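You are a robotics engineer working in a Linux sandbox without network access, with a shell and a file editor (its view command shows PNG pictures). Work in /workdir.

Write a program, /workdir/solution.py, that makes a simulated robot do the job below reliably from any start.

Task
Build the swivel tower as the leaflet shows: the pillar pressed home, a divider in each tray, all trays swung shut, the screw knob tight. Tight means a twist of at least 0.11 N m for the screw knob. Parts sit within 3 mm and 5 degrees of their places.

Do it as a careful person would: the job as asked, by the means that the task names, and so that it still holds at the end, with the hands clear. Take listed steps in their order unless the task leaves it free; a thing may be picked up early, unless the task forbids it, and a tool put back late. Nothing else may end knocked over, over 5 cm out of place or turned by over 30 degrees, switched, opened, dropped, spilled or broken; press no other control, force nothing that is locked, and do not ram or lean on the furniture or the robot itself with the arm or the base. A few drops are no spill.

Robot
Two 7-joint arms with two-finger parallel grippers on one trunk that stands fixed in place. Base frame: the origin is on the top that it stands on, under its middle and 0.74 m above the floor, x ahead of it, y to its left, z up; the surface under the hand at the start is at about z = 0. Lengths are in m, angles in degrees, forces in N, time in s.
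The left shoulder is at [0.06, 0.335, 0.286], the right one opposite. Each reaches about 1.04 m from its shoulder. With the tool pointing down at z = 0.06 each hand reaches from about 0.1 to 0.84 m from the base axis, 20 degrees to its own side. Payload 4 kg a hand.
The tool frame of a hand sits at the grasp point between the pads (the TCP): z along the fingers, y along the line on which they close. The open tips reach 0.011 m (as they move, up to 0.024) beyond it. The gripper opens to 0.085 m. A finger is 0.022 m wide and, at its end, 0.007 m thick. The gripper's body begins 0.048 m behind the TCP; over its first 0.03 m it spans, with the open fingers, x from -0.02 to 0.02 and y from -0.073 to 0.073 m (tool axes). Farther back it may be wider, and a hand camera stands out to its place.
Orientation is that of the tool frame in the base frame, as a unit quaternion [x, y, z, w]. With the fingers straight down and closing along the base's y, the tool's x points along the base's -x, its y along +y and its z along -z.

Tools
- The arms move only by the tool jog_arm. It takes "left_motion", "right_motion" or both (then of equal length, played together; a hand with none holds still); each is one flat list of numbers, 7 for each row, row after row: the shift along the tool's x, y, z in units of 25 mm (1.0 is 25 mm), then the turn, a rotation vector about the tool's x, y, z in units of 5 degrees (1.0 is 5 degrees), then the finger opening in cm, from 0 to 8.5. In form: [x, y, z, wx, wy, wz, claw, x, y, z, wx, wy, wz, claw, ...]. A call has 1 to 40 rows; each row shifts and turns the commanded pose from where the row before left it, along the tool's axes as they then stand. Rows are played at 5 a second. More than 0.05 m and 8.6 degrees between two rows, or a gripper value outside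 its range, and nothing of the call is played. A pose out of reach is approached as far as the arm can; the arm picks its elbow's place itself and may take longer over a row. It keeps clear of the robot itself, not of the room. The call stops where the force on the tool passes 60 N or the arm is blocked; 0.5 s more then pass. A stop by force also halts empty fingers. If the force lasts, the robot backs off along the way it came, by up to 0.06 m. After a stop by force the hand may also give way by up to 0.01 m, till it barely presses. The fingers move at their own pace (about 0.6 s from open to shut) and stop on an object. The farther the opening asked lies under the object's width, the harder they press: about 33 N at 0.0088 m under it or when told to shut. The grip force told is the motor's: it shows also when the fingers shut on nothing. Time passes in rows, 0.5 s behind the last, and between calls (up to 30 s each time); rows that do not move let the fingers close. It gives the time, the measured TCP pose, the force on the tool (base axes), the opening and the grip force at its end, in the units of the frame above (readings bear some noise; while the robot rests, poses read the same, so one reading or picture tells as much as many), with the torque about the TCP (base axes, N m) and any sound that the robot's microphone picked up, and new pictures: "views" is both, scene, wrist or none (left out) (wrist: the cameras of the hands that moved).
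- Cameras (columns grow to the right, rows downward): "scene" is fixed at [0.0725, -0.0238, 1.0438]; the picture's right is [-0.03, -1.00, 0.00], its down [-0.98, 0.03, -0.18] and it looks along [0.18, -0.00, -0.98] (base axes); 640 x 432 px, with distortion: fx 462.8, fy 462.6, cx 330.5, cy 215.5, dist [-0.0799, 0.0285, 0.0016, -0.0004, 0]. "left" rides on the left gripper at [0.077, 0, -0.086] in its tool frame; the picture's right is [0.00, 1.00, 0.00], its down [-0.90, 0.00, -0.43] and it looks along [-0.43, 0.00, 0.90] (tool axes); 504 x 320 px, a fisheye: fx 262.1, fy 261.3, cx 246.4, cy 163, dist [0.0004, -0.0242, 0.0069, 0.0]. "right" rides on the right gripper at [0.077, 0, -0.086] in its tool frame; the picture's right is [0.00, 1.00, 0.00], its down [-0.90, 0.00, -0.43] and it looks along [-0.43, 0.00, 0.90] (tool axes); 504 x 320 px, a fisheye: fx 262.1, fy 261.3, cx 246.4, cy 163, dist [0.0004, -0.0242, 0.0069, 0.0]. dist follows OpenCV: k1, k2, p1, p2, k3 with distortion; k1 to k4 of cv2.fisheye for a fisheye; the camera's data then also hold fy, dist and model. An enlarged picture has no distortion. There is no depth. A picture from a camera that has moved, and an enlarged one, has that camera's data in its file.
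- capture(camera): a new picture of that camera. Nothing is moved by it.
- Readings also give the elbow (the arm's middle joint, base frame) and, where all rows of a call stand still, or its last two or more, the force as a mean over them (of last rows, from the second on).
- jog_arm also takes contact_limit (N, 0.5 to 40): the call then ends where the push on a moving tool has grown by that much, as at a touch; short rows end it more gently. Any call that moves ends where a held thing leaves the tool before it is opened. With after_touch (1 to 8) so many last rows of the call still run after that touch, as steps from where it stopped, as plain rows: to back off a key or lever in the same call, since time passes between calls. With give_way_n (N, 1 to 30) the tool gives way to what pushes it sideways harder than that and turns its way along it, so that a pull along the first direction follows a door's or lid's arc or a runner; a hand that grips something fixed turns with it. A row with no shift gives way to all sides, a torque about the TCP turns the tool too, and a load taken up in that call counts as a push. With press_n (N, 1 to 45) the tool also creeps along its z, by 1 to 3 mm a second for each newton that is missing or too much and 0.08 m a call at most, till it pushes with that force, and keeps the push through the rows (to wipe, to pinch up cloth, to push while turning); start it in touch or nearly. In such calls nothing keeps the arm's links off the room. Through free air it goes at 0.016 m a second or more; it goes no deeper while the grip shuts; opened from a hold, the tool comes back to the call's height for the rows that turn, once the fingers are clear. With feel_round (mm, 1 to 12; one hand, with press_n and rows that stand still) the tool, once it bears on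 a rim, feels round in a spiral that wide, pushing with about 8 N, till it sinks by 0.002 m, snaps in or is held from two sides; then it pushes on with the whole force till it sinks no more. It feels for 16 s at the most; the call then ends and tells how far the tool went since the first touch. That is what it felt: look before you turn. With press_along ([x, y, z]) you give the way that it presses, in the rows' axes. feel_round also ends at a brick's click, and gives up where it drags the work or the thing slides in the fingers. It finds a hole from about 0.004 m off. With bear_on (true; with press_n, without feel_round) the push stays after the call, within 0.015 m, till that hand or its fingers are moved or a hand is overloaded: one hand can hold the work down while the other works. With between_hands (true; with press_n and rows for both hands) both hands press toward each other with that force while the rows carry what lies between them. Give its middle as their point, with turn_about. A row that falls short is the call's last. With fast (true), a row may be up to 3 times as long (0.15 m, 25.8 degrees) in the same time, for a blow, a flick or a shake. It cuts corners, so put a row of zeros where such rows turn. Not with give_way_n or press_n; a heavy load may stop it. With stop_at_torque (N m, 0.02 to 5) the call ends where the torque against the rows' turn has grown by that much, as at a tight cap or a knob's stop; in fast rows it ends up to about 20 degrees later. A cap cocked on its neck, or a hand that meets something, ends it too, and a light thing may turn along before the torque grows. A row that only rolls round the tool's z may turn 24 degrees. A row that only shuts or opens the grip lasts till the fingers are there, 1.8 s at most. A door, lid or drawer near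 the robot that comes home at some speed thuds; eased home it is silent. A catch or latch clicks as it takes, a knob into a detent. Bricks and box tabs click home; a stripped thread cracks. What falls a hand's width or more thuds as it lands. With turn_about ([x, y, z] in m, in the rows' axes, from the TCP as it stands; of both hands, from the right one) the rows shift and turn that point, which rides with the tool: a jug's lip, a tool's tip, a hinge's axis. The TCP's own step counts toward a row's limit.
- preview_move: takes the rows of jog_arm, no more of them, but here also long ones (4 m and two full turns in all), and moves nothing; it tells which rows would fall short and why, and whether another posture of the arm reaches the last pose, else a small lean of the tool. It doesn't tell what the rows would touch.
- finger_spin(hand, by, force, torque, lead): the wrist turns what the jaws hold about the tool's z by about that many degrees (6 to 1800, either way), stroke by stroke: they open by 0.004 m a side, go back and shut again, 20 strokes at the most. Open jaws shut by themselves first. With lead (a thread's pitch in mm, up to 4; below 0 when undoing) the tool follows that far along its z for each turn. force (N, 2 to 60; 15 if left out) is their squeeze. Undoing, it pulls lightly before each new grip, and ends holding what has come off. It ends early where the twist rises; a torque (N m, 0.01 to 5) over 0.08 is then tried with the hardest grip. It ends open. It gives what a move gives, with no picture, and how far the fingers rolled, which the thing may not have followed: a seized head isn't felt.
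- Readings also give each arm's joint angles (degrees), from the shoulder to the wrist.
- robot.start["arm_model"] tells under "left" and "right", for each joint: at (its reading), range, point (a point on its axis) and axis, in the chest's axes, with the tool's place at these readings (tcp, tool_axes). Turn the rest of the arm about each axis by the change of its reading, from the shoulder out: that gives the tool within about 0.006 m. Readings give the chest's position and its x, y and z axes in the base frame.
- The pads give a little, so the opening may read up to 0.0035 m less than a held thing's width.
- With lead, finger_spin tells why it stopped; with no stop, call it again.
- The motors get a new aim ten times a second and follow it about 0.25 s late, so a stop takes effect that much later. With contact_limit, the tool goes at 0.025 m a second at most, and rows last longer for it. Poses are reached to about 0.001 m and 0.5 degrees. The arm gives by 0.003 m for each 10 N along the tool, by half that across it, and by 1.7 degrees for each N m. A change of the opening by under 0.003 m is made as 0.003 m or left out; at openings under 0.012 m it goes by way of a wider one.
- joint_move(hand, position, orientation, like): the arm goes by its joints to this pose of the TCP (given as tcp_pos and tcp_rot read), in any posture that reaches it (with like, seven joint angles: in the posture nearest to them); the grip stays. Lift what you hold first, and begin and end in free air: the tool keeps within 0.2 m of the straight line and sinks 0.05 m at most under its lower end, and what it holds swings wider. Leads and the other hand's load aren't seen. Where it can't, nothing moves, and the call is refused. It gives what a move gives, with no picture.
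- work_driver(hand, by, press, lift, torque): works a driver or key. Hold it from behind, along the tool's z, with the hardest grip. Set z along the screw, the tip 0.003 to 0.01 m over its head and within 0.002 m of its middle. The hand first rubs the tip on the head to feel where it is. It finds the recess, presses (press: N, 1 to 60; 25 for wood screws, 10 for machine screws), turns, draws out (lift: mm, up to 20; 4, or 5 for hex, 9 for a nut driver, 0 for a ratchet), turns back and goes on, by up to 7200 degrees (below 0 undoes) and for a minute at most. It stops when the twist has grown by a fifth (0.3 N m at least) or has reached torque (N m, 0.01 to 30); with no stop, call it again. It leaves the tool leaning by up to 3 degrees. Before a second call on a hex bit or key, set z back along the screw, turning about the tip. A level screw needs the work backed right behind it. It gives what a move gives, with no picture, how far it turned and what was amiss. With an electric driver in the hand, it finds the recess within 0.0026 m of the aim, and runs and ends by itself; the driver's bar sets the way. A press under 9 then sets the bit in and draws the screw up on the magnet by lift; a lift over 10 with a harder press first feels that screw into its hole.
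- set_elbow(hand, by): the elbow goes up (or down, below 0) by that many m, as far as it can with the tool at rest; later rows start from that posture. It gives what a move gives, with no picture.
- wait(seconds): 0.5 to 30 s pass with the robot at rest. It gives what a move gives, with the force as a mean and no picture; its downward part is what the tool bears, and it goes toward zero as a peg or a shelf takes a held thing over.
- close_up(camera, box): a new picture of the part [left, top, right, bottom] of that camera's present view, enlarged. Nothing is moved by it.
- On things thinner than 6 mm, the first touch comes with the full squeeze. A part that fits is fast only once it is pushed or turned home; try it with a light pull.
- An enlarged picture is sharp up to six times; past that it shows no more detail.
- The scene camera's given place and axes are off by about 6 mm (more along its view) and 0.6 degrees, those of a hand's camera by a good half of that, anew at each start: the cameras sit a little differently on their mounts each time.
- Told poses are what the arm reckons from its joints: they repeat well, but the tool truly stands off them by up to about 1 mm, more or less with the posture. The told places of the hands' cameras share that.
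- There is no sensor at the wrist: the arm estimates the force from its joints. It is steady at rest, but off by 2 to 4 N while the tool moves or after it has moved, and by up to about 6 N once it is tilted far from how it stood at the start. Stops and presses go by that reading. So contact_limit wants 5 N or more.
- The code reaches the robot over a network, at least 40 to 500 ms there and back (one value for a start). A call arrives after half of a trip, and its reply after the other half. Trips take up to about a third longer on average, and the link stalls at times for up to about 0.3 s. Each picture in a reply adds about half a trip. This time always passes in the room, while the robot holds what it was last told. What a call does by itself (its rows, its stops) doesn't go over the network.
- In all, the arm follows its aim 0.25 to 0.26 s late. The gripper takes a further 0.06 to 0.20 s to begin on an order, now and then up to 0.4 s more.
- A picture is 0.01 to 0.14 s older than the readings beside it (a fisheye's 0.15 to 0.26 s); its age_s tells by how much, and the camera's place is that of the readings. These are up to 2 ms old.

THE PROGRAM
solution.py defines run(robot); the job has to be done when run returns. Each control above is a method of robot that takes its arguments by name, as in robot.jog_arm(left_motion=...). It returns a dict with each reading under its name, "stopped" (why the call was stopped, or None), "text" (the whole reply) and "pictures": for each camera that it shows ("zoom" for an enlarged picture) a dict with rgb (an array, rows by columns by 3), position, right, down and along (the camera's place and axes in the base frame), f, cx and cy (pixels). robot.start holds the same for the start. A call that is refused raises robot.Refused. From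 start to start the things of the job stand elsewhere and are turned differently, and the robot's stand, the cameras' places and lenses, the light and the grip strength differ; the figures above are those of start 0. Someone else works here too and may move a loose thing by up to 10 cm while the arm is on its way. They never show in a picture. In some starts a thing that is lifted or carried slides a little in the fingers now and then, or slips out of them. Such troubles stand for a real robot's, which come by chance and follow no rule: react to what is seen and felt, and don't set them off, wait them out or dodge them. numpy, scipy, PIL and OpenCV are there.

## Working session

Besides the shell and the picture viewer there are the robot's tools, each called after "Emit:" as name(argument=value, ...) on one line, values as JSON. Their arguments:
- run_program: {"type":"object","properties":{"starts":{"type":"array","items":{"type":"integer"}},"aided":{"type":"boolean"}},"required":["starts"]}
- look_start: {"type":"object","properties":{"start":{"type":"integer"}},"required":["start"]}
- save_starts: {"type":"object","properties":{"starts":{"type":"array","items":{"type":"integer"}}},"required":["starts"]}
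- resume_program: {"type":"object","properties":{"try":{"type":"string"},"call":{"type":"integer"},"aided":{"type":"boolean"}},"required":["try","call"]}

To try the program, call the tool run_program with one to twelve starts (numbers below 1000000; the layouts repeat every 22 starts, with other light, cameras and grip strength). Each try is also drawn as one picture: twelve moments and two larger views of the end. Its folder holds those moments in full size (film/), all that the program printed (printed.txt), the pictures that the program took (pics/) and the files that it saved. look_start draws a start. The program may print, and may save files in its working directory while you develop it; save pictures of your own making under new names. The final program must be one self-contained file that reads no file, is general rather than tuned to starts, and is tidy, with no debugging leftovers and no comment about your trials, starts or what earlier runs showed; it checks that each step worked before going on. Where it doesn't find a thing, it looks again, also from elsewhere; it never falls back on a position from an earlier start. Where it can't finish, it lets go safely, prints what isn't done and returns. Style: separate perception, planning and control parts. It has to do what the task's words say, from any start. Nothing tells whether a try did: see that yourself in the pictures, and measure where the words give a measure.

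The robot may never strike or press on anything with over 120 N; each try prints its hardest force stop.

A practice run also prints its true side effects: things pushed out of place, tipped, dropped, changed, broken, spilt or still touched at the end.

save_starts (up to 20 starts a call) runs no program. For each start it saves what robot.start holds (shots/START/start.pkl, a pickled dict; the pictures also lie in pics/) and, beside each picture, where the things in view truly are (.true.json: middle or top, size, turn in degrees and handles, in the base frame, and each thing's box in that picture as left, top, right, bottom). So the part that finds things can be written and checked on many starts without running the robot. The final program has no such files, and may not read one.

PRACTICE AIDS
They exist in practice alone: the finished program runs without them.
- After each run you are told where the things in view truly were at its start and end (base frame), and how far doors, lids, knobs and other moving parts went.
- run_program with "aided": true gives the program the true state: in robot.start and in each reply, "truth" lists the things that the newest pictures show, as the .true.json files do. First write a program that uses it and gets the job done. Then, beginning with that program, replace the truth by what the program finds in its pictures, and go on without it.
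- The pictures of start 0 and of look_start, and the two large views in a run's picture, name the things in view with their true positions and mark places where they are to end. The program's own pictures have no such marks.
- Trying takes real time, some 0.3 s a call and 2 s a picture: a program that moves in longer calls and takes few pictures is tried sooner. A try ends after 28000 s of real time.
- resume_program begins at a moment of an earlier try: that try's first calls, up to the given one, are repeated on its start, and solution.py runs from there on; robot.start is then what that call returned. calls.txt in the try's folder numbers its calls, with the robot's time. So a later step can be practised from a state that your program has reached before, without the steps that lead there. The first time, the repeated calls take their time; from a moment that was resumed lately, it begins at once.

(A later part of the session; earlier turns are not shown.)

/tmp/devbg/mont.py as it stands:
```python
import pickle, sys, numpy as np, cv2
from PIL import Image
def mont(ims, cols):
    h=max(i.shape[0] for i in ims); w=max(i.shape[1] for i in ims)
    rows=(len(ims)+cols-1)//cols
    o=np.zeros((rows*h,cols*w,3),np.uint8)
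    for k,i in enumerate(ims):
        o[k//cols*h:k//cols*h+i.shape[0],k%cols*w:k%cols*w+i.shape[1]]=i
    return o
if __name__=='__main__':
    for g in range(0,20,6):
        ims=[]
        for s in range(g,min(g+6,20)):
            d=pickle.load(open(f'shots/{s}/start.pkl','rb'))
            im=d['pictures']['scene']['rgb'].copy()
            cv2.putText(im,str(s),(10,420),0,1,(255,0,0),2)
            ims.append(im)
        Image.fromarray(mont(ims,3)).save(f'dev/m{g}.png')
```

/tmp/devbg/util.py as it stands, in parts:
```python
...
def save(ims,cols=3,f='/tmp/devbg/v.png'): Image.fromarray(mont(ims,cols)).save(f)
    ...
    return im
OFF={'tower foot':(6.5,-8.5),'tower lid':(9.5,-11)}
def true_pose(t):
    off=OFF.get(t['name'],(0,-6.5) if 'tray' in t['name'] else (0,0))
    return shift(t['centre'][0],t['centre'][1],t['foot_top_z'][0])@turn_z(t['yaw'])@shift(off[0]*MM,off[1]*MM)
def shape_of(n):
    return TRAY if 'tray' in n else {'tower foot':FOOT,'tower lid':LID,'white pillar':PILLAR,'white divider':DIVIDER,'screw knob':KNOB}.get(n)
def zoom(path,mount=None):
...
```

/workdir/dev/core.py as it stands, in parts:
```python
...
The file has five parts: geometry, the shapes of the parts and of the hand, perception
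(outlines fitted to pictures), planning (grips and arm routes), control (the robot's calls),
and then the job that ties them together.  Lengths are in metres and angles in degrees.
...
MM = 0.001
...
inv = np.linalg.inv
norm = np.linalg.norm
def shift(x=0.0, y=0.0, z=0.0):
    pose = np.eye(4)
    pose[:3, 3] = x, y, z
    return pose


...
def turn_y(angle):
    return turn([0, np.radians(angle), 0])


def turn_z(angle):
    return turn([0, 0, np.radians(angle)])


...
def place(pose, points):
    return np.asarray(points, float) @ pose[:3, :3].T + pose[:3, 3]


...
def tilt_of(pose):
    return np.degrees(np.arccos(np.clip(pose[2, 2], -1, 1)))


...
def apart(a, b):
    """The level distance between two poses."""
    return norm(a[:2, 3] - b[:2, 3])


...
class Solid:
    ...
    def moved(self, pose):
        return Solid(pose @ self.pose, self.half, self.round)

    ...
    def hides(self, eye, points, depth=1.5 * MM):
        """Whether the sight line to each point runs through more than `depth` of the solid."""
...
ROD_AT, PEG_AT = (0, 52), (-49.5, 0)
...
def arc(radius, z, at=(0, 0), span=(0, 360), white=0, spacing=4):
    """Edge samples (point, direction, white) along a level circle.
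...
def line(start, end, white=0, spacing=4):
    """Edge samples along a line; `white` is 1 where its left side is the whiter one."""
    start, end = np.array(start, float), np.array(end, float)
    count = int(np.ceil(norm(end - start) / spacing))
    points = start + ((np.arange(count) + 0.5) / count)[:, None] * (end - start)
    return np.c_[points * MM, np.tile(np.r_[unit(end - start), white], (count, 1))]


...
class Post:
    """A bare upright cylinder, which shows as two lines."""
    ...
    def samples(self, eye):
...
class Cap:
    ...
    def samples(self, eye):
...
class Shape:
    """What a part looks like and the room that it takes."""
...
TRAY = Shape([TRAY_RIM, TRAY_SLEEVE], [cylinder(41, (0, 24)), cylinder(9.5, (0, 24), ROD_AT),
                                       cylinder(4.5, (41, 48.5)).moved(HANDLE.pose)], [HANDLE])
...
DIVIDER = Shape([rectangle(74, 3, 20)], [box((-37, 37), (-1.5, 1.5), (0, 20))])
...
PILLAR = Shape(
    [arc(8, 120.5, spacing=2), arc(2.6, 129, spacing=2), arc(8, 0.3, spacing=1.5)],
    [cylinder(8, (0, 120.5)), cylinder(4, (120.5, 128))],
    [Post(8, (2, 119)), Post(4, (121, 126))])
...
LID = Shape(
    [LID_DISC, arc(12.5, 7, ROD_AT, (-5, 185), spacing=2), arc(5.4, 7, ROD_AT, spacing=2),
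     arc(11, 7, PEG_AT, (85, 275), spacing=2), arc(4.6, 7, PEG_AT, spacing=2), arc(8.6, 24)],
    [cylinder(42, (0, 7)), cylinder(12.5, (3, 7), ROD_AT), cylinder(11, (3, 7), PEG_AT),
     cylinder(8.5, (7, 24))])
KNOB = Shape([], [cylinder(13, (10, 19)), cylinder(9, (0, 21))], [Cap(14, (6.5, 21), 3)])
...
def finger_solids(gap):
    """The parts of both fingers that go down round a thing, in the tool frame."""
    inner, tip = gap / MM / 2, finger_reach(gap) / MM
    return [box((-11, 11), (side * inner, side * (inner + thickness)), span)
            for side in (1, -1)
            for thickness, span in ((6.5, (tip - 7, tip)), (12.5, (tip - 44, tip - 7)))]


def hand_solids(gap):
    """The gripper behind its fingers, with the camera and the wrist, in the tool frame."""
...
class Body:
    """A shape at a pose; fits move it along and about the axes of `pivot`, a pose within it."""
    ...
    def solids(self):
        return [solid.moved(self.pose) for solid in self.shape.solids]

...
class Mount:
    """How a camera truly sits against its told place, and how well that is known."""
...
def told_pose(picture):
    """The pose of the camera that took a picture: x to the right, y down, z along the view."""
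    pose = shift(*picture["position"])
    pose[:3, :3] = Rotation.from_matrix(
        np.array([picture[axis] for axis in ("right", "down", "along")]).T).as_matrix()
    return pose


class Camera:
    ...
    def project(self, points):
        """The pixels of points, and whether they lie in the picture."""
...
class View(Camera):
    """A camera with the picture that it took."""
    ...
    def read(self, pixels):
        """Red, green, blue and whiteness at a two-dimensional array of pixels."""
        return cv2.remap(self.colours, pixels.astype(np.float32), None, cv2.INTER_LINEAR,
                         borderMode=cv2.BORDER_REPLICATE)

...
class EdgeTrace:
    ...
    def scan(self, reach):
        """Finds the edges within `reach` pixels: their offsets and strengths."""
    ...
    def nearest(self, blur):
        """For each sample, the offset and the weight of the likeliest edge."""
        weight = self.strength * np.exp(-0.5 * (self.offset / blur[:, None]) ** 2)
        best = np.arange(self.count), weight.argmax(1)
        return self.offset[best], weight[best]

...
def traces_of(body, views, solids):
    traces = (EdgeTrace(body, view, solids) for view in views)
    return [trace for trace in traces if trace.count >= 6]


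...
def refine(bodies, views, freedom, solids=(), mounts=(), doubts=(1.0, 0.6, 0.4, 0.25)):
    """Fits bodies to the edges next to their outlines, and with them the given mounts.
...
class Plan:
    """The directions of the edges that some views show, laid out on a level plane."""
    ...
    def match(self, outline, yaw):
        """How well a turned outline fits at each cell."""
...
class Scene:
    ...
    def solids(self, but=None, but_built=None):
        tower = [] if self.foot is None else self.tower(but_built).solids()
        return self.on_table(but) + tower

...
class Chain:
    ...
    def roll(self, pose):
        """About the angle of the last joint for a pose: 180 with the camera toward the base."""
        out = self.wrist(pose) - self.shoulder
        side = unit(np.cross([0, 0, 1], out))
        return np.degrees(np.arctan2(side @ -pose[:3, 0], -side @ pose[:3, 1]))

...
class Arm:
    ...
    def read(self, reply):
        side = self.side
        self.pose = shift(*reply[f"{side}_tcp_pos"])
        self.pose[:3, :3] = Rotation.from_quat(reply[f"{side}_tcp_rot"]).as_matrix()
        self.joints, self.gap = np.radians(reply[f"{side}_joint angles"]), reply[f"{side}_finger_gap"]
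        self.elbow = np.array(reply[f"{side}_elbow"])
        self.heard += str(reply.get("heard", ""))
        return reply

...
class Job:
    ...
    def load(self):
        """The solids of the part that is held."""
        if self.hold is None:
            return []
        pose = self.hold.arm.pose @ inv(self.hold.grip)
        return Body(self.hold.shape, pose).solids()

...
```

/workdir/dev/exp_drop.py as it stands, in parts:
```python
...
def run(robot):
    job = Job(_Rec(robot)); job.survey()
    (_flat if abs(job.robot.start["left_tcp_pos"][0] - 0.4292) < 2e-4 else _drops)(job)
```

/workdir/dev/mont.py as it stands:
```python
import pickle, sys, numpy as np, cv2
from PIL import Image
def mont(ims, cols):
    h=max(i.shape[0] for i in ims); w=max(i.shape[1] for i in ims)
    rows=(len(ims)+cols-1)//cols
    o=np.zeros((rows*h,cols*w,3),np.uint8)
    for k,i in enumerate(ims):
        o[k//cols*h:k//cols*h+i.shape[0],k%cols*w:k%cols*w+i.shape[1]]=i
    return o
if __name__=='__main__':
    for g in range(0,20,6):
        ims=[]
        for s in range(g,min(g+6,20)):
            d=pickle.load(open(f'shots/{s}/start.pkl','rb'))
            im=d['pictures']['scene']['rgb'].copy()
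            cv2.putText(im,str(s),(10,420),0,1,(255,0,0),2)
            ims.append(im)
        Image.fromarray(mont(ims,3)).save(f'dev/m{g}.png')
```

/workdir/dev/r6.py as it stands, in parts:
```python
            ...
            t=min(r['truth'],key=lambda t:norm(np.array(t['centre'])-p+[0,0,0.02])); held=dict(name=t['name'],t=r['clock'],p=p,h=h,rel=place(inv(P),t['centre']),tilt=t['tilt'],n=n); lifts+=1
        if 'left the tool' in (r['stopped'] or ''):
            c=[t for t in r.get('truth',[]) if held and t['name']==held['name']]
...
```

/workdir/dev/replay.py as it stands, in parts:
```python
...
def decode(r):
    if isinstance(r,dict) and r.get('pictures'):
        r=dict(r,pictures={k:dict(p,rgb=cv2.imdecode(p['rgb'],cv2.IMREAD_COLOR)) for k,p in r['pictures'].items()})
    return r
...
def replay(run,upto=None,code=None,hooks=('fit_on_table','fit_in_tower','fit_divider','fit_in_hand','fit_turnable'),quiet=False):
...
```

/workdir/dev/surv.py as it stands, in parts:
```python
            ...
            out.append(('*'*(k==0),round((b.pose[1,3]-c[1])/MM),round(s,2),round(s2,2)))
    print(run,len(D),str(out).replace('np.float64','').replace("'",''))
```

```bash
cd /workdir/dev; cat > d1.py <<'E'
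from util import *; from replay import *; import re
NAMES=lambda n:'white divider' if 'divider' in n else {'knob':'screw knob','pillar':'white pillar','lid':'tower lid'}.get(n,n.replace(' ',' round '))
ims=[]
for s in (11,13,14):
    log=load(f'/workdir/runs/018_start{s}/log.pkl'); known=[np.array(t['centre']) for t in log[0][2]['truth']]
    for l in open(f'/workdir/runs/018_start{s}/printed.txt'):
        m=re.match(r'DROP (.*?) (\d+) (\d) (.*)',l)
        if not m: continue
        n=int(m[2]); pics=[k for k in range(n,0,-1) if log[k][0]=='capture'][:3]
        T={}
        for k in pics:
            for t in log[k][2]['truth']:
                if t['name']==NAMES(m[1]) and t['centre'][0]<0.47: T[tuple(t['centre'])]=t
        print(s,m[1],n,m[4],[(np.round(np.array(t['centre'])*1000).astype(int).tolist(),t['yaw'],t['tilt'],t['foot_top_z']) for t in T.values()])
    ims+=[list(decode(log[k][2])['pictures'].values())[0]['rgb'] for k in pics]
save(ims,3)
E
python3 d1.py
```

```text
11 divider of the blue tray 28 [222.0, 263.0, 212.0] [([220, 260, 25], -34.0, 0, [0.015, 0.035])]
11 knob 45 [258.0, 237.0, 208.0] [([413, 90, 11], -22.0, 180, [0.0, 0.021])]
11 divider of the green tray 62 [242.0, 240.0, 212.0] [([227, 270, 17], -34.0, 90, [0.015, 0.018]), ([250, 232, 25], 39.0, 90, [0.015, 0.035])]
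11 pillar 79 [359.0, 214.0, 226.0] [([359, 213, 64], -124.0, 0, [0.0, 0.129])]
11 divider of the yellow tray 96 [279.0, 204.0, 212.0] [([227, 270, 17], -34.0, 90, [0.015, 0.018]), ([250, 232, 25], 39.0, 90, [0.015, 0.035]), ([283, 195, 14], 15.0, 99, [0.0, 0.028])]
11 lid 111 [227.0, 259.0, 211.0] [([234, 262, 39], -105.0, 12, [0.012, 0.066])]
11 divider of the orange tray 127 [331.0, 144.0, 202.0] [([226, 268, 17], -34.0, 90, [0.015, 0.018]), ([249, 229, 26], 38.0, 85, [0.016, 0.036]), ([283, 195, 14], 15.0, 99, [0.0, 0.028]), ([328, 155, 2], 24.0, 90, [0.0, 0.003])]
11 blue tray 145 [251.0, 247.0, 213.0] [([105, 214, 37], 14.0, 90, [-0.029, 0.103])]
11 green tray 163 [194.0, 420.0, 171.0] [([228, 415, 36], -111.0, 0, [0.024, 0.048])]
11 yellow tray 179 [288.0, 219.0, 211.0] [([278, 178, 30], 174.0, 34, [-0.016, 0.077])]
11 red tray 195 [253.0, 282.0, 212.0] [([198, 286, 44], 89.0, 33, [-0.003, 0.091])]
13 divider of the blue tray 26 [283.0, 498.0, 212.0] [([285, 496, 25], -10.0, 0, [0.015, 0.035])]
13 knob 41 [229.0, 534.0, 210.0] [([226, 538, 26], -148.0, 0, [0.015, 0.036])]
13 divider of the green tray 56 [226.0, 531.0, 212.0] [([285, 496, 25], -10.0, 0, [0.015, 0.035]), ([299, 578, 10], -148.0, 87, [0.0, 0.02])]
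13 pillar 71 [262.0, 524.0, 292.0] [([259, 527, 79], -105.0, 0, [0.015, 0.144])]
13 lid 98 [237.0, 541.0, 211.0] [([290, 555, 30], -85.0, 20, [0.0, 0.06])]
13 divider of the orange tray 113 [217.0, 542.0, 212.0] [([283, 483, 15], -9.0, 115, [0.0, 0.031]), ([299, 578, 10], -148.0, 87, [0.0, 0.02]), ([168, 566, 17], 117.0, 90, [0.015, 0.018])]
13 blue tray 130 [240.0, 451.0, 133.0] [([201, 447, 23], 77.0, 16, [-0.005, 0.052])]
13 green tray 147 [221.0, 618.0, 209.0] [([179, 605, 24], 103.0, 17, [-0.001, 0.049])]
13 yellow tray 162 [280.0, 490.0, 212.0] [([290, 470, 26], -150.0, 15, [-0.001, 0.054])]
13 red tray 178 [247.0, 522.0, 209.0] [([266, 562, 40], -137.0, 14, [0.013, 0.066])]
14 divider of the blue tray 28 [218.0, -53.0, 212.0] [([221, -56, 25], -23.0, 0, [0.015, 0.035])]
14 knob 44 [242.0, -178.0, 203.0] [([236, -180, 11], -117.0, 0, [0.0, 0.021])]
14 divider of the green tray 61 [201.0, -46.0, 212.0] [([216, -67, 17], -23.0, 90, [0.015, 0.018]), ([206, -28, 17], -14.0, 90, [0.015, 0.018])]
14 pillar 78 [259.0, -62.0, 292.0] [([334, -49, 12], -82.0, 86, [-0.004, 0.027])]
14 divider of the yellow tray 95 [223.0, -61.0, 212.0] [([216, -67, 17], -23.0, 90, [0.015, 0.018]), ([206, -28, 17], -14.0, 90, [0.015, 0.018]), ([220, -53, 20], 42.0, 90, [0.018, 0.022])]
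14 divider of the orange tray 123 [336.0, -176.0, 163.0] [([216, -67, 17], -23.0, 90, [0.015, 0.018]), ([206, -28, 17], -14.0, 90, [0.015, 0.018]), ([220, -53, 20], 42.0, 90, [0.018, 0.022]), ([340, -174, 10], -48.0, 0, [0.0, 0.02])]
14 blue tray 139 [251.0, -98.0, 207.0] [([202, -97, 38], 141.0, 20, [0.004, 0.072])]
14 yellow tray 156 [239.0, -55.0, 214.0] [([284, -104, 32], -139.0, 39, [-0.018, 0.083])]
14 red tray 173 [290.0, 63.0, 140.0] [([324, 34, 12], -101.0, 0, [0.0, 0.024])]
```

View /workdir/dev/v.png

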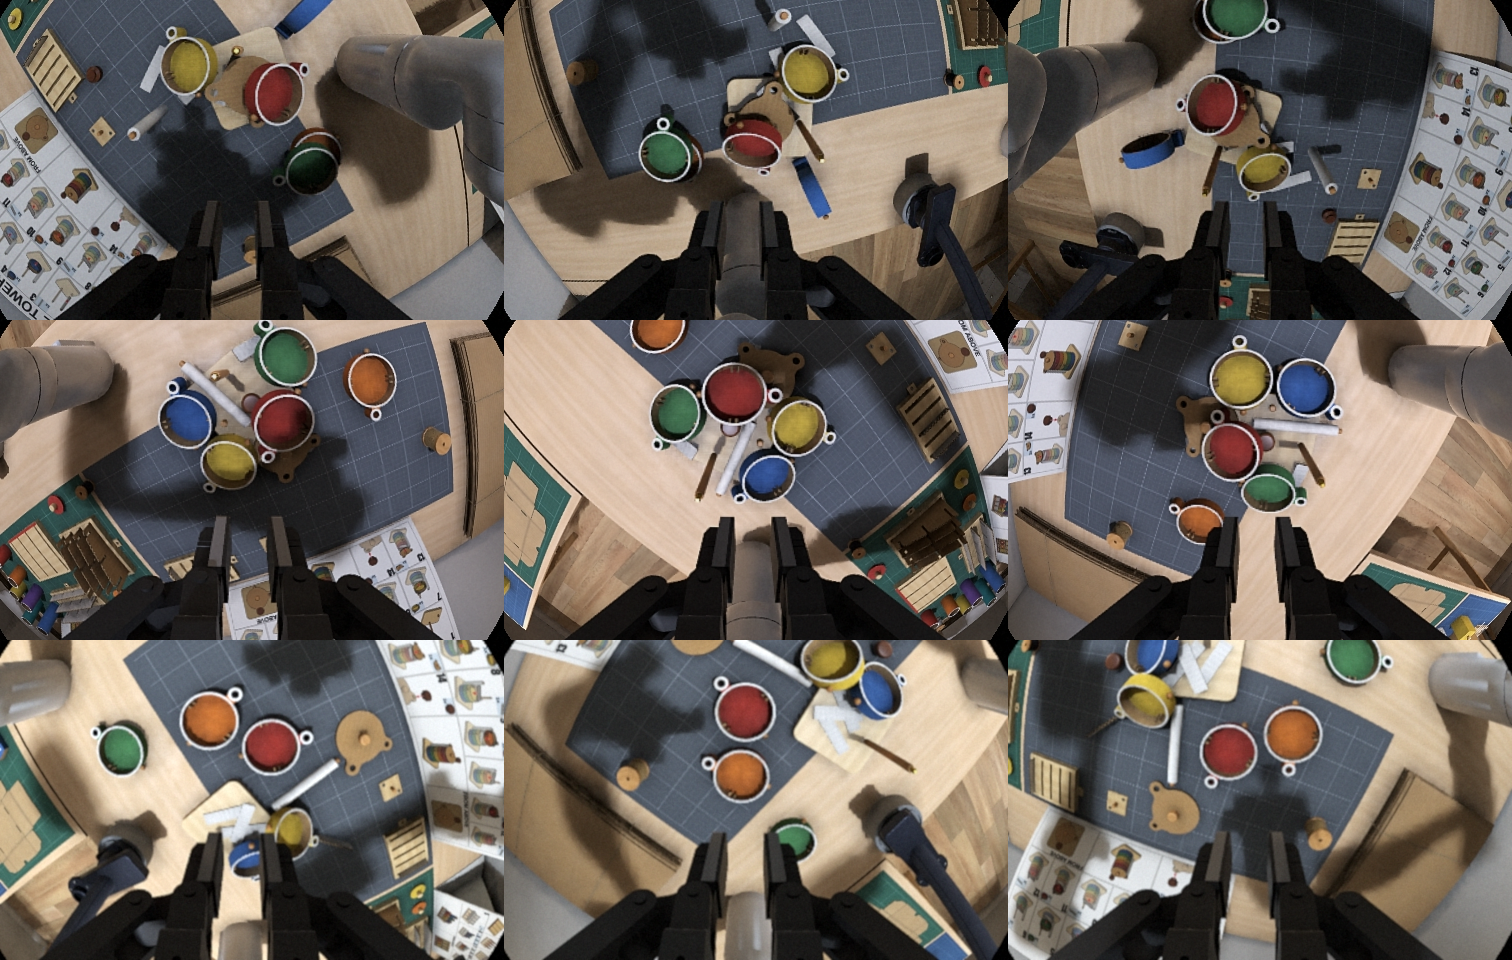

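```bash
cd /workdir/dev; cat > d2.py <<'E'
from util import *; from replay import *
ims=[]
def crop(run,n,p,half=45):
    log=load(f'/workdir/runs/{run}/log.pkl'); pics=[k for k in range(n,0,-1) if log[k][0]=='capture'][:3]
    for k in pics[:2]:
        v=View(list(decode(log[k][2])['pictures'].values())[0],Mount(1,1)); c=v.project(np.array([p])*MM)[0][0].astype(int)
        im=cv2.copyMakeBorder(v.picture['rgb'],200,200,200,200,0)[c[1]+200-half:c[1]+200+half,c[0]+200-half:c[0]+200+half]
        ims.append(cv2.resize(im,(270,270),interpolation=cv2.INTER_CUBIC))
crop('018_start11',28,(220,260,25));crop('018_start11',45,(413,90,11),20);crop('018_start11',96,(260,220,20));crop('018_start11',145,(105,214,37))
crop('018_start13',56,(299,578,10));crop('018_start13',113,(168,566,17));crop('018_start14',61,(216,-50,17));crop('018_start14',123,(340,-174,10))
log=load('/workdir/runs/018_start0/log.pkl')
for k in [k for k in range(len(log)) if log[k][0]=='close_up'][-2:]: ims.append(cv2.resize(decode(log[k][2])['pictures']['zoom']['rgb'],(270,270)))
save(ims,6)
E
python3 d2.py
```

```text
(no output)
```

View /workdir/dev/v.png

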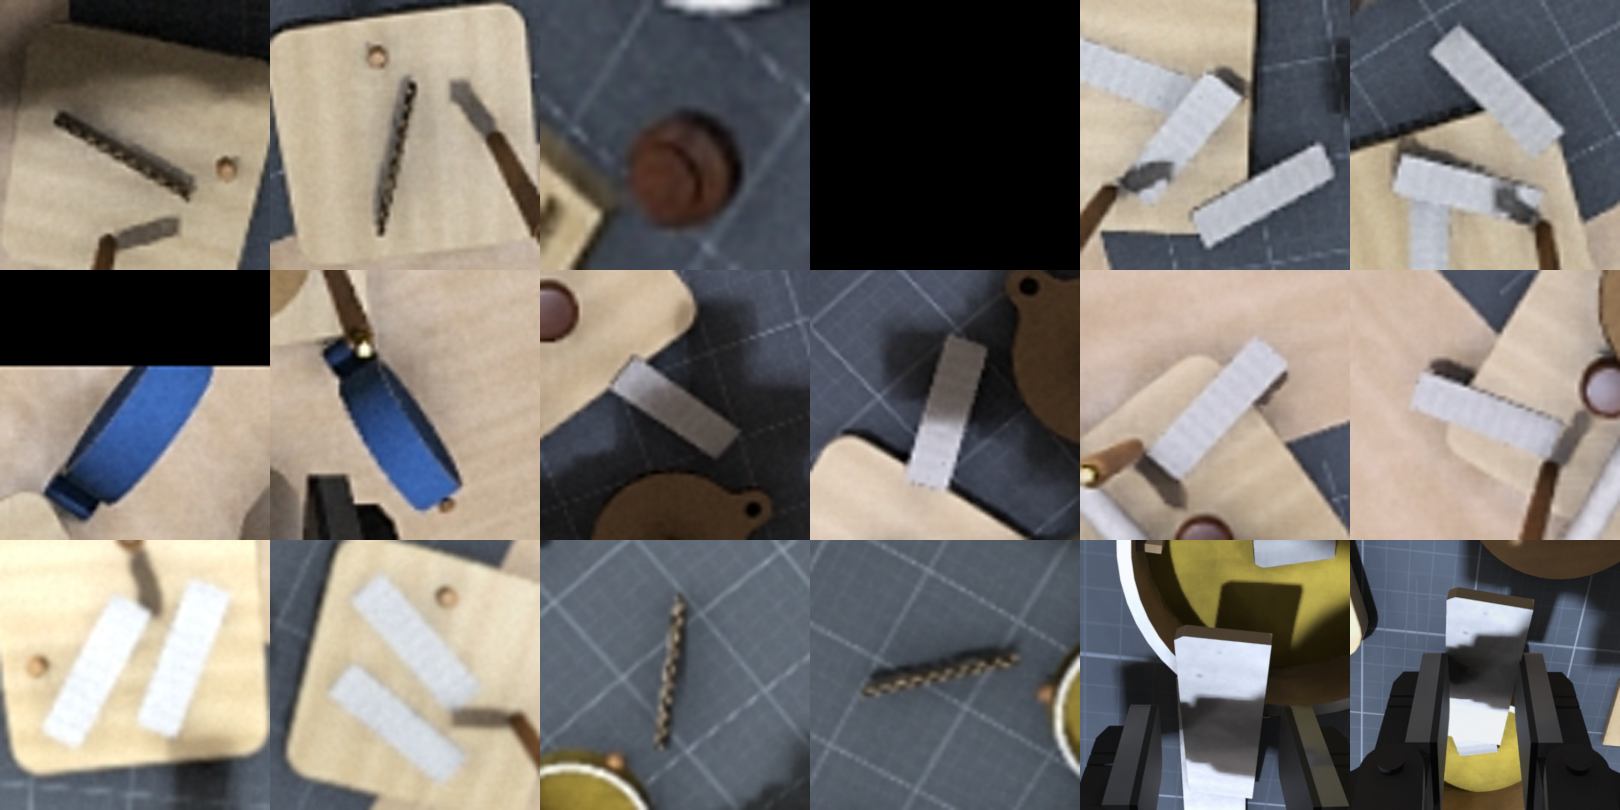

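```bash
cd /workdir/dev; cat > d2.py <<'E'
from util import *; from replay import *
ims=[]
log=load('/workdir/runs/018_start0/log.pkl')
ks=[k for k in range(len(log)) if log[k][0]=='close_up']; print(ks)
for k in [ks[i] for i in (1,2,4,5,7,8)]: ims.append(decode(log[k][2])['pictures']['zoom']['rgb'])
save(ims,3)
E
python3 d2.py
```

```text
[13, 24, 32, 36, 47, 55, 59, 70, 78]
```

View /workdir/dev/v.png

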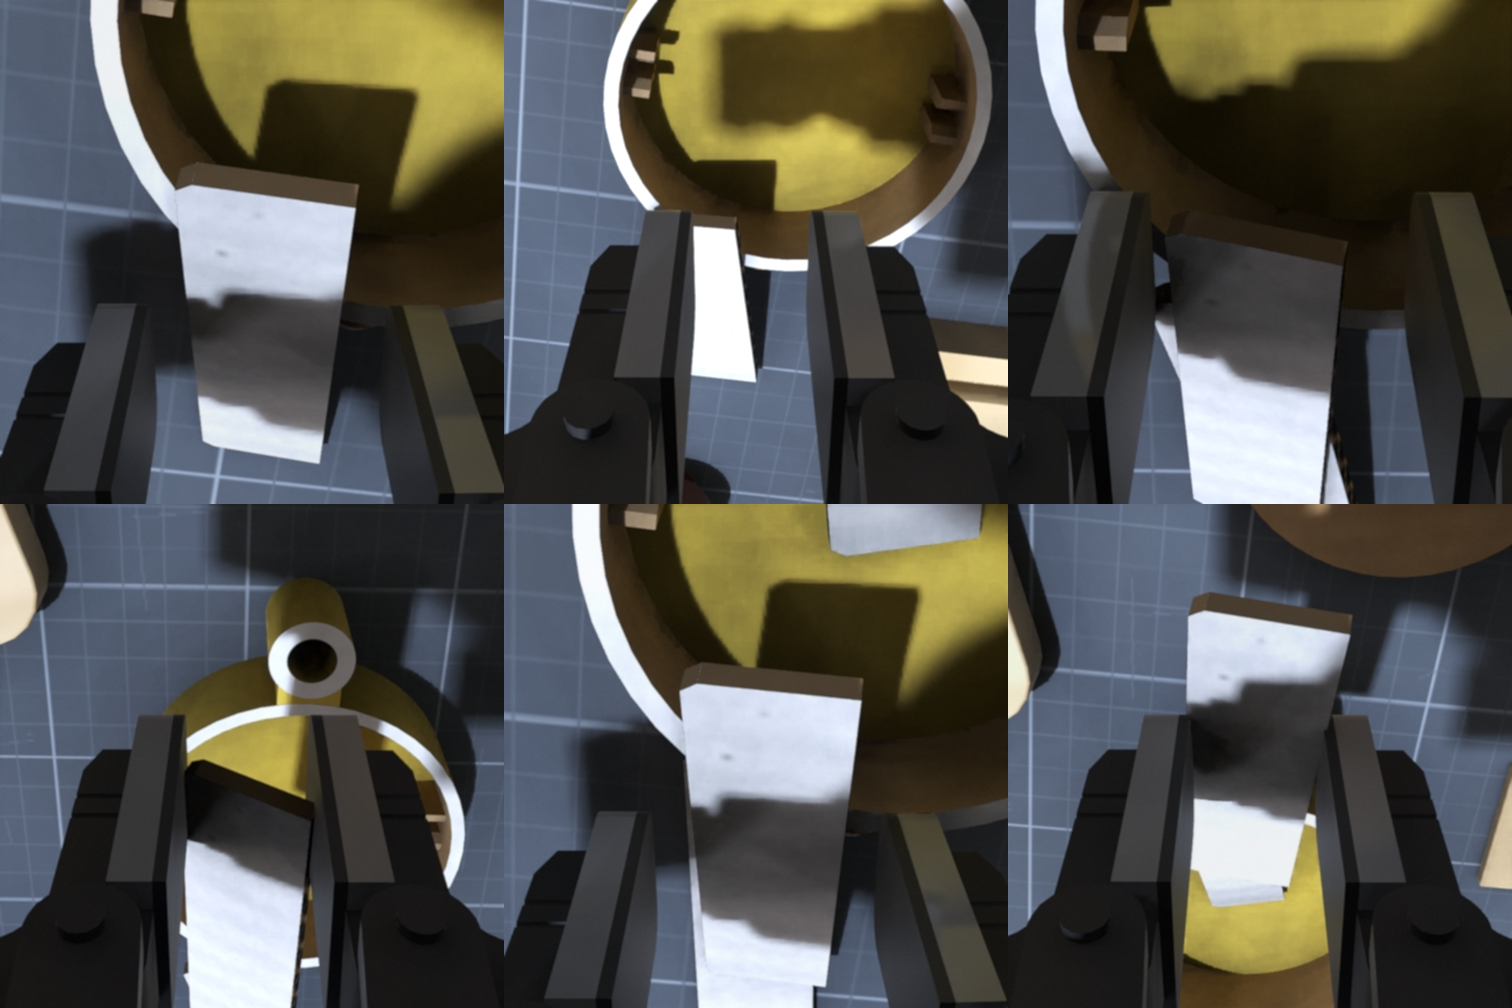

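```bash
cd /workdir/dev; cat > heap.py <<'E'
from util import *

def polygon(corners, spacing=4):
    return np.vstack([line(a, b, spacing=spacing) for a, b in zip(corners, np.roll(corners, -1, 0))])

def card(y):
    return [(x, y, z) for x, z in ((37, 20), (-37, 20), (-37, 2), (-35, 0), (35, 0), (37, 2))]

WHOLE = {
 DIVIDER: Shape([polygon(card(y), 3) for y in (1.5, -1.5)], DIVIDER.solids),
 PILLAR: Shape([*PILLAR.edges, arc(4, 120.5, spacing=2)], PILLAR.solids, PILLAR.curved),
 TRAY: Shape([*TRAY.edges, arc(41, 0, span=(105, 435)), arc(9.5, 0, ROD_AT, (-50, 230), spacing=2), arc(5.4, 0, ROD_AT, spacing=2)], TRAY.solids,
             [*TRAY.curved, Post(41, (0, 24)), Post(9.5, (0, 24), ROD_AT)]),
 LID: Shape([*LID.edges, arc(42, 0), arc(12.5, 3, ROD_AT, (-5, 185), spacing=2), arc(5.4, 3, ROD_AT, spacing=2), arc(11, 3, PEG_AT, (85, 275), spacing=2), arc(4.6, 3, PEG_AT, spacing=2)], LID.solids, [Post(8.5, (8, 23))]),
 KNOB: Shape([arc(9, 0, spacing=2)], KNOB.solids, [*KNOB.curved, Post(9, (0, 6), spacing=2)]),
}
def attitudes(shape):
    """Turns that bring the shape's directions to the top, about 18 degrees apart."""
    spin = {DIVIDER: 180, PILLAR: 0, KNOB: 0}.get(shape, 360)
    return [turn_y(tilt) @ turn_z(a) for tilt in range(0, 91 if shape is DIVIDER else 181, 18)
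            for a in np.linspace(0, spin, max(1, 2 * round(spin * np.sin(np.radians(tilt)) / 40)), endpoint=False)]

class Heap:
    LEVEL, CELL, LEVELS, RIM, WAYS = 8 * MM, 4 * MM, 24, 20, 8
    def __init__(self, views, region, solids):
        self.corner = np.r_[region[0], 0]
        fields = [Plan(views, level * self.LEVEL, region, solids).field for level in range(self.LEVELS)]
        self.fields = np.array(fields)
        self.responses = []
        for angle in np.arange(self.WAYS) * 2 * np.pi / self.WAYS:
            maps = [cv2.dilate(f @ np.float32([np.cos(angle), np.sin(angle)]), None)[::2, ::2] for f in fields]
            self.responses.append(np.pad((np.clip(maps, 0, 1) * 255).astype(np.uint16), ((0, 0), (self.RIM,) * 2, (self.RIM,) * 2)))
        self.size = np.shape(maps[0])
    def outline(self, shape, attitude):
        skin = place(attitude, shape.skin())
        pose = shift(*-(skin.min(0) + skin.max(0) * [1, 1, -0]) * [0.5, 0.5, 1]) @ attitude
        eye = place(inv(pose), (0, 0, 0.4))
        s = shape.samples(eye)
        s = s[~np.any([solid.hides(eye, s[:, :3]) for solid in shape.solids], 0)]
        points, along = place(pose, s[:, :3]), s[:, 3:6] @ pose[:3, :3].T
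        keep = np.flatnonzero(abs(along[:, 2]) < 0.8)
        keep = keep[np.linspace(0, len(keep) - 1, min(len(keep), 48)).astype(int)]
        return pose, points[keep], along[keep]
    def peaks(self, shape, attitude, bases, count=2):
        pose, points, along = self.outline(shape, attitude)
        radius = norm(points[:, :2], axis=1).max()
        yaws = np.linspace(0, 360, int(radius * 2 * np.pi / 0.007), endpoint=False)
        levels = np.clip(np.rint(points[:, 2] / self.LEVEL).astype(int), 0, self.LEVELS - 1)
        depth = min(bases, self.LEVELS - levels.max()); H, W = self.size
        scores = np.zeros((len(yaws), depth, H, W), np.uint16)
        for score, yaw in zip(scores, yaws):
            cells = np.rint(place(turn_z(yaw), points)[:, :2] / self.CELL).astype(int) + self.RIM
            ways = np.rint((np.arctan2(along[:, 1], along[:, 0]) + np.radians(yaw)) / np.pi * self.WAYS).astype(int) % self.WAYS
            for (x, y), z, way in zip(cells, levels, ways):
                score += self.responses[way][z:z + depth, y:y + H, x:x + W]
        best = scores.max((0, 1)); out = []
        rows, cols = np.nonzero(best == cv2.dilate(best, np.ones((7, 7))))
        for k in np.argsort(-best[rows, cols].astype(int))[:count]:
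            r, c = rows[k], cols[k]; yaw, level = np.unravel_index(scores[:, :, r, c].argmax(), scores.shape[:2])
            out.append((best[r, c] / 255 / len(points), shift(*self.corner + [c * self.CELL, r * self.CELL, level * self.LEVEL]) @ turn_z(yaws[yaw]) @ pose))
        return out
E
cat > dcases.py <<'E'
from util import *; from replay import *; import re
NAMES=lambda n:'white divider' if 'divider' in n else {'knob':'screw knob','pillar':'white pillar','lid':'tower lid'}.get(n,n.replace(' ',' round '))
out=[]
for run in sys.argv[2:]:
    m,job,robot,ev=replay(run,10,quiet=True,hooks=()); log=robot.log; sc=job.scene
    known={k:(b.pose,[n for n in ('TRAY','DIVIDER','PILLAR','LID','KNOB','STAND','RACK') if getattr(m,n) is b.shape][0]) for k,b in {**sc.fixed,**sc.loose}.items()}; known['foot']=(sc.foot,'FOOT')
    for l in open(f'/workdir/runs/{run}/printed.txt'):
        g=re.match(r'DROP (.*?) (\d+) (\d) (.*)',l)
        if l.startswith('skip') and 'left the tool' in l and 'lid' in l: known.pop('lid')
        if not g: continue
        known.pop(g[1]); n=int(g[2]); pics=[k for k in range(n,0,-1) if log[k][0] in('capture','close_up')][:int(g[3])]; T={}; V=[]
        for k in pics:
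            r=decode(log[k][2]); p=list(r['pictures'].values())[0]
            last=next(x[2] for x in log[k::-1] if isinstance(x[2],dict) and 'left_tcp_pos' in x[2])
            side=min(('left','right'),key=lambda s:norm(np.array(last[s+'_tcp_pos'])-p['position'])); a=job.arms[side]; a.read(last)
            V.append((p,a.mount.error,a.mount.weight,a.pose,a.gap))
            for t in r['truth']:
                if t['name']==NAMES(g[1]) and t['centre'][0]<0.47: T[tuple(t['centre'])]=t
        out.append(dict(run=run,name=g[1],at=np.array(eval(g[4]))*MM,views=V,truth=list(T.values()),known=dict(known)))
pickle.dump(out,open(sys.argv[1],'wb')); print(len(out))
E
python3 dcases.py /tmp/drops.pkl 018_start11 018_start13 018_start14
cat > d3.py <<'E'
from heap import *; import core
def views_of(c):
    vs=[]
    for p,e,w,pose,gap in c['views']:
        m=Mount(1,1); m.error,m.weight=e,w; vs.append(View(p,m,[s.moved(pose) for s in hand_solids(gap)+finger_solids(gap)]))
    return vs
def solids_of(c): return [s for pose,n in c['known'].values() for s in Body(getattr(core,n),pose).solids()]
def centre(shape,pose):
    s=shape.skin(); return place(pose,(s.min(0)+s.max(0))/2)
def err(c,shape,pose):
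    f=lambda a:min(a,180-a) if shape is DIVIDER else a
    return min(((centre(shape,pose)-t['centre'])/MM for t in c['truth']),key=norm), min(c['truth'],key=lambda t:norm(centre(shape,pose)-t['centre']))['tilt']
SH=lambda n:DIVIDER if 'divider' in n else TRAY if 'tray' in n else {'knob':KNOB,'pillar':PILLAR,'lid':LID}[n]
if __name__=='__main__':
  C=pickle.load(open('/tmp/drops.pkl','rb')); out={}
  for i in eval(sys.argv[1]):
    c=C[i]; t0=time.time(); vs=views_of(c); so=solids_of(c); sh=SH(c['name']); p=c['at'][:2]
    h=Heap(vs,[p-0.19,p+0.19],so); t1=time.time()
    cand=sorted([x for a in attitudes(sh) for x in h.peaks(WHOLE[sh],a,6)],key=lambda x:-x[0]); out[i]=cand
    good=[(k,round(s,2),err(c,sh,P)[0].round().tolist(),round(tilt_of(P)),err(c,sh,P)[1]) for k,(s,P) in enumerate(cand) if norm(err(c,sh,P)[0])<10]
    print(i,c['name'][:12],len(cand),f'{t1-t0:.1f} {time.time()-t1:.1f} top {cand[0][0]:.2f}',good[:2],flush=True)
  pickle.dump(out,open(f'/tmp/cand{sys.argv[2]}.pkl','wb'))
E
export OMP_NUM_THREADS=1; python3 d3.py 'range(0,30,2)' 0 > /tmp/a.txt & python3 d3.py 'range(1,30,2)' 1 > /tmp/b.txt; wait; cat /tmp/a.txt /tmp/b.txt | sed 's/np.float64//g' | sort -n
```

```text
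30
0 divider of t 66 2.7 1.0 top 0.99 [(8, (0.93), [-4.0, 1.0, -4.0], 18, 0), (9, (0.92), [0.0, 1.0, 1.0], 18, 0)]
1 knob 22 1.9 0.1 top 0.89 [(1, (0.84), [-3.0, 2.0, 1.0], 36, 180), (2, (0.84), [-4.0, 4.0, 1.0], 18, 180)]
2 divider of t 66 2.5 1.0 top 0.99 [(34, (0.72), [-2.0, 2.0, -4.0], 72, 90), (37, (0.72), [-2.0, 2.0, 1.0], 72, 90)]
3 pillar 22 1.9 0.4 top 0.93 [(3, (0.85), [-2.0, -1.0, 0.0], 0, 0)]
4 divider of t 66 2.3 1.1 top 0.99 [(22, (0.87), [-2.0, -1.0, 4.0], 72, 99), (30, (0.81), [-2.0, -1.0, 4.0], 90, 99)]
5 lid 232 1.6 5.1 top 0.78 [(0, (0.78), [-2.0, -0.0, -3.0], 18, 12), (8, (0.72), [-1.0, -3.0, -4.0], 18, 12)]
6 divider of t 66 2.3 1.2 top 0.99 [(15, (0.96), [-3.0, -1.0, -0.0], 90, 90), (17, (0.96), [1.0, -1.0, 3.0], 72, 90)]
7 blue tray 232 1.5 5.2 top 0.74 [(22, (0.67), [-0.0, 3.0, 3.0], 90, 90), (23, (0.67), [-0.0, -1.0, 3.0], 90, 90)]
8 green tray 232 2.0 5.8 top 0.91 [(0, (0.91), [0.0, -1.0, 0.0], 0, 0), (1, (0.9), [0.0, -1.0, 0.0], 180, 0)]
9 yellow tray 232 1.3 6.8 top 0.84 [(0, (0.84), [-2.0, 2.0, 2.0], 36, 34), (1, (0.83), [-2.0, 2.0, 2.0], 144, 34)]
10 red tray 232 1.3 5.1 top 0.89 [(9, (0.82), [0.0, 0.0, -4.0], 36, 33), (14, (0.81), [-1.0, -1.0, 5.0], 36, 33)]
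11 divider of t 66 2.9 1.2 top 0.99 []
12 knob 22 1.9 0.1 top 0.97 [(2, (0.94), [1.0, 1.0, -6.0], 18, 0), (3, (0.93), [1.0, 2.0, -7.0], 0, 0)]
13 divider of t 66 2.7 0.9 top 0.99 [(27, (0.81), [1.0, -1.0, 3.0], 72, 87), (31, (0.8), [-3.0, -1.0, 8.0], 90, 87)]
14 pillar 22 2.0 0.3 top 0.89 []
15 lid 232 2.1 6.5 top 0.80 [(5, (0.79), [-5.0, -3.0, -5.0], 18, 20), (7, (0.78), [-3.0, 0.0, 1.0], 18, 20)]
16 divider of t 66 1.6 1.1 top 0.99 [(9, (0.91), [0.0, 1.0, 3.0], 54, 115), (15, (0.88), [0.0, 1.0, 3.0], 72, 115)]
17 blue tray 232 1.5 6.6 top 0.86 [(0, (0.86), [1.0, 2.0, 1.0], 18, 16), (1, (0.86), [1.0, -1.0, 2.0], 18, 16)]
18 green tray 232 1.8 5.9 top 0.89 [(0, (0.89), [0.0, -1.0, 0.0], 18, 17), (2, (0.87), [0.0, 3.0, -4.0], 0, 17)]
19 yellow tray 232 1.6 7.5 top 0.93 [(1, (0.89), [1.0, 1.0, 1.0], 18, 15), (2, (0.88), [-1.0, 4.0, 1.0], 18, 15)]
20 red tray 232 1.5 5.7 top 0.91 [(1, (0.9), [3.0, 2.0, -4.0], 0, 14), (2, (0.9), [-1.0, 2.0, -8.0], 18, 14)]
21 divider of t 66 2.6 1.0 top 0.99 [(6, (0.95), [-1.0, 1.0, -7.0], 0, 0), (7, (0.95), [-1.0, 1.0, -4.0], 18, 0)]
22 knob 22 1.9 0.1 top 0.96 [(21, (0.76), [-0.0, 1.0, 0.0], 54, 0)]
23 divider of t 66 2.6 1.0 top 0.99 [(50, (0.66), [3.0, -1.0, 4.0], 72, 90), (52, (0.66), [3.0, -1.0, 8.0], 90, 90)]
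24 pillar 22 1.8 0.3 top 0.92 [(3, (0.84), [-1.0, -3.0, 2.0], 90, 86)]
25 divider of t 66 2.2 1.0 top 0.99 []
26 divider of t 66 1.6 0.7 top 0.99 []
27 blue tray 232 2.1 7.4 top 0.86 [(0, (0.86), [2.0, -1.0, -3.0], 18, 20), (1, (0.83), [-3.0, 3.0, -3.0], 18, 20)]
28 yellow tray 232 1.3 5.7 top 0.82 [(1, (0.81), [-1.0, 4.0, -0.0], 36, 39), (8, (0.76), [-1.0, 4.0, -0.0], 144, 39)]
29 red tray 232 1.8 7.5 top 0.91 [(0, (0.91), [-0.0, -1.0, 0.0], 0, 0), (4, (0.87), [-0.0, -1.0, 0.0], 180, 0)]/workdir/dev/core.py:238: RuntimeWarning: divide by zero encountered in scalar divide
  lean = np.arccos(min(self.radius / norm(toward), 1))
/workdir/dev/core.py:238: RuntimeWarning: divide by zero encountered in scalar divide
  lean = np.arccos(min(self.radius / norm(toward), 1))
```

```bash
cd /workdir/dev; python3 - <<'E'
s=open('heap.py').read()
s=s.replace('''        return pose, points[keep], along[keep]''','''        return pose, points[keep], along[keep]''')
s=s.replace('''            for (x, y), z, way in zip(cells, levels, ways):
                score += self.responses[way][z:z + depth, y:y + H, x:x + W]''','''            for (x, y), z, way, sign in zip(cells, levels, ways, signs):
                (np.add if sign > 0 else np.subtract)(score, self.responses[way][z:z + depth, y:y + H, x:x + W], out=score)''')
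s=s.replace('np.uint16','np.int16')
s=s.replace('''        yaws = np.linspace''','''        signs = np.ones(len(points)); count0 = len(points)
        if shape is WHOLE[DIVIDER]:
            v = np.vstack([line((e * 42, 0, z), (e * 54, 0, z)) for e in (1, -1) for z in (0, 20)])
            points = np.vstack([points, place(pose, v[:, :3])]); along = np.vstack([along, v[:, 3:6] @ pose[:3, :3].T]); signs = np.r_[signs, -np.ones(len(v))]
        yaws = np.linspace''')
s=s.replace('best[r, c] / 255 / len(points)','best[r, c] / 255 / count0').replace('count=2','count=4')
s+='''
def verify(shape, pose, views, solids, doubts=(3, 2, 1.2, 0.7, 0.4)):
    skin = shape.skin()
    pivot = shift(*(skin.min(0) + skin.max(0)) / 2)
    body = Body(shape, pose, pivot)
    refine([body], views, (5, 5, 5, 10, 10, 10), solids, doubts=doubts)
    return body
def evidence(body, views, solids):
    out = []
    for t in traces_of(body, views, solids):
        blur = t.blur(0.4 * MM); t.scan(2 * blur.max()); out.append(t.nearest(blur)[1])
    return np.concatenate(out) if out else np.zeros(1)
'''
open('heap.py','w').write(s)
E
cat > d4.py <<'E'
from d3 import *
C=pickle.load(open('/tmp/drops.pkl','rb')); cand=pickle.load(open(f'/tmp/cand{sys.argv[1]}.pkl','rb'))
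for i,cs in cand.items():
    c=C[i]; t0=time.time(); vs=views_of(c); so=solids_of(c); sh=SH(c['name']); res=[]
    for k,(s,P) in enumerate(cs[:60]):
        b=verify(WHOLE[sh],P,vs,so); w=evidence(b,vs,so); e,t=err(c,sh,b.pose); tl=tilt_of(b.pose)
        ok=norm(e)<7 and (abs(tl-t)<12 or (sh is DIVIDER and abs(180-tl-t)<12))
        res.append(((w-0.4).sum()/np.sqrt(len(w)),w.mean(),len(w),ok,k,e.round().astype(int).tolist(),round(tl),t))
    res.sort(key=lambda r:-r[0]); f=lambda r:f'{r[0]:.1f} {r[1]:.2f} n{r[2]} k{r[4]} {r[5]} {r[6]}/{r[7]}'
    print(i,c['name'][:8],f'{time.time()-t0:.0f}s','GOOD',*[f(r) for r in res if r[3]][:1],' BAD',*[f(r) for r in res if not r[3]][:1],flush=True)
E
export OMP_NUM_THREADS=1; (python3 d3.py 'range(0,30,2)' 0 >/dev/null 2>&1; python3 d4.py 0 > /tmp/a.txt) & (python3 d3.py 'range(1,30,2)' 1 >/dev/null 2>&1; python3 d4.py 1 > /tmp/b.txt); wait; cat /tmp/a.txt /tmp/b.txt | sort -n
```

```text
0 divider  6s GOOD 2.7 0.57 n258 k3 [-1, 1, -1] 0/0  BAD 2.5 0.63 n112 k10 [6, -64, -16] 63/0
1 knob 5s GOOD  BAD 3.5 0.72 n118 k5 [0, 0, -8] 2/180
2 divider  6s GOOD 2.9 0.58 n261 k59 [-2, 0, 0] 86/90  BAD 2.5 0.59 n171 k44 [9, 47, -14] 21/90
3 pillar 4s GOOD 4.1 0.61 n390 k3 [-1, 1, 0] 0/0  BAD 4.2 0.64 n318 k5 [-1, 1, -8] 180/0
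4 divider  6s GOOD 5.6 0.73 n279 k52 [-1, 1, 0] 100/99  BAD 1.8 0.59 n85 k7 [134, 99, 59] 73/90
5 lid 8s GOOD 4.4 0.59 n543 k10 [-4, -1, -3] 12/12  BAD -0.9 0.35 n354 k15 [-21, 144, -28] 167/12
6 divider  6s GOOD 8.1 0.88 n280 k5 [-1, 0, -1] 88/90  BAD 4.1 0.72 n157 k44 [143, -126, 11] 89/90
7 blue tra 9s GOOD 4.2 0.59 n495 k22 [-3, 0, -1] 90/90  BAD 6.3 0.69 n474 k26 [102, 199, -25] 1/90
8 green tr 9s GOOD 8.1 0.71 n674 k5 [-2, 0, -1] 0/0  BAD 4.3 0.59 n497 k1 [-1, 0, -5] 175/0
9 yellow t 6s GOOD 8.0 0.70 n723 k0 [-1, 2, -1] 34/34  BAD 4.5 0.59 n542 k1 [-1, 2, 0] 147/34
10 red tray 9s GOOD 7.9 0.69 n718 k9 [0, 0, -1] 32/33  BAD 7.9 0.69 n721 k10 [79, -105, -21] 21/33
11 divider  6s GOOD  BAD 2.7 0.58 n222 k10 [173, -105, 37] 92/0
12 knob 5s GOOD  BAD 5.0 0.79 n159 k2 [-2, -1, -2] 23/0
13 divider  6s GOOD 6.9 0.81 n281 k52 [-1, 1, -1] 86/87  BAD 1.5 0.54 n111 k5 [130, -122, 29] 18/0
14 pillar 6s GOOD 4.5 0.63 n382 k6 [-1, 0, -1] 0/0  BAD 4.1 0.63 n310 k4 [-1, 0, -8] 180/0
15 lid 7s GOOD 6.5 0.68 n551 k7 [-2, -1, -2] 20/20  BAD 2.0 0.49 n522 k19 [-25, -3, -13] 168/20
16 divider  5s GOOD 5.0 0.70 n280 k55 [0, 0, -2] 115/115  BAD 2.6 0.58 n209 k54 [0, 0, -6] 77/115
17 blue tra 9s GOOD 7.6 0.69 n678 k1 [1, 0, -1] 15/16  BAD 8.0 0.75 n530 k27 [100, -112, -12] 1/16
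18 green tr 9s GOOD 8.9 0.73 n709 k2 [0, 0, -1] 17/17  BAD 10.0 0.80 n634 k19 [84, 111, -13] 1/17
19 yellow t 7s GOOD 9.2 0.75 n689 k2 [-2, 2, -1] 15/15  BAD 8.8 0.73 n724 k3 [-89, -23, -3] 15/15
20 red tray 9s GOOD 9.2 0.75 n692 k16 [-2, 2, -1] 14/14  BAD 9.4 0.75 n726 k7 [-65, -115, -18] 15/14
21 divider  6s GOOD 3.8 0.64 n252 k16 [1, 0, 6] 8/0  BAD 3.9 0.73 n140 k15 [26, 32, -13] 75/0
22 knob 4s GOOD -0.1 0.39 n141 k22 [1, 0, -2] 9/0  BAD 2.7 0.74 n64 k6 [-13, -144, 2] 168/0
23 divider  5s GOOD  BAD 3.4 0.66 n171 k18 [14, -33, -5] 67/90
24 pillar 5s GOOD 4.9 0.68 n312 k24 [0, 0, 1] 86/86  BAD 1.1 0.46 n309 k36 [23, 4, 2] 86/86
25 divider  6s GOOD  BAD 3.2 0.68 n135 k24 [36, 33, -20] 7/90
26 divider  6s GOOD  BAD 4.8 0.75 n193 k53 [140, -73, 4] 85/0
27 blue tra 9s GOOD 3.7 0.54 n713 k1 [1, 2, 0] 19/20  BAD 0.8 0.43 n674 k11 [8, 9, 2] 20/20
28 yellow t 10s GOOD 3.4 0.52 n726 k1 [-1, 1, 1] 39/39  BAD 3.6 0.59 n363 k26 [-17, 217, -18] 177/39
29 red tray 9s GOOD 5.3 0.60 n676 k11 [-1, 0, 0] 4/0  BAD 5.1 0.61 n616 k12 [-57, 80, 0] 0/0
```

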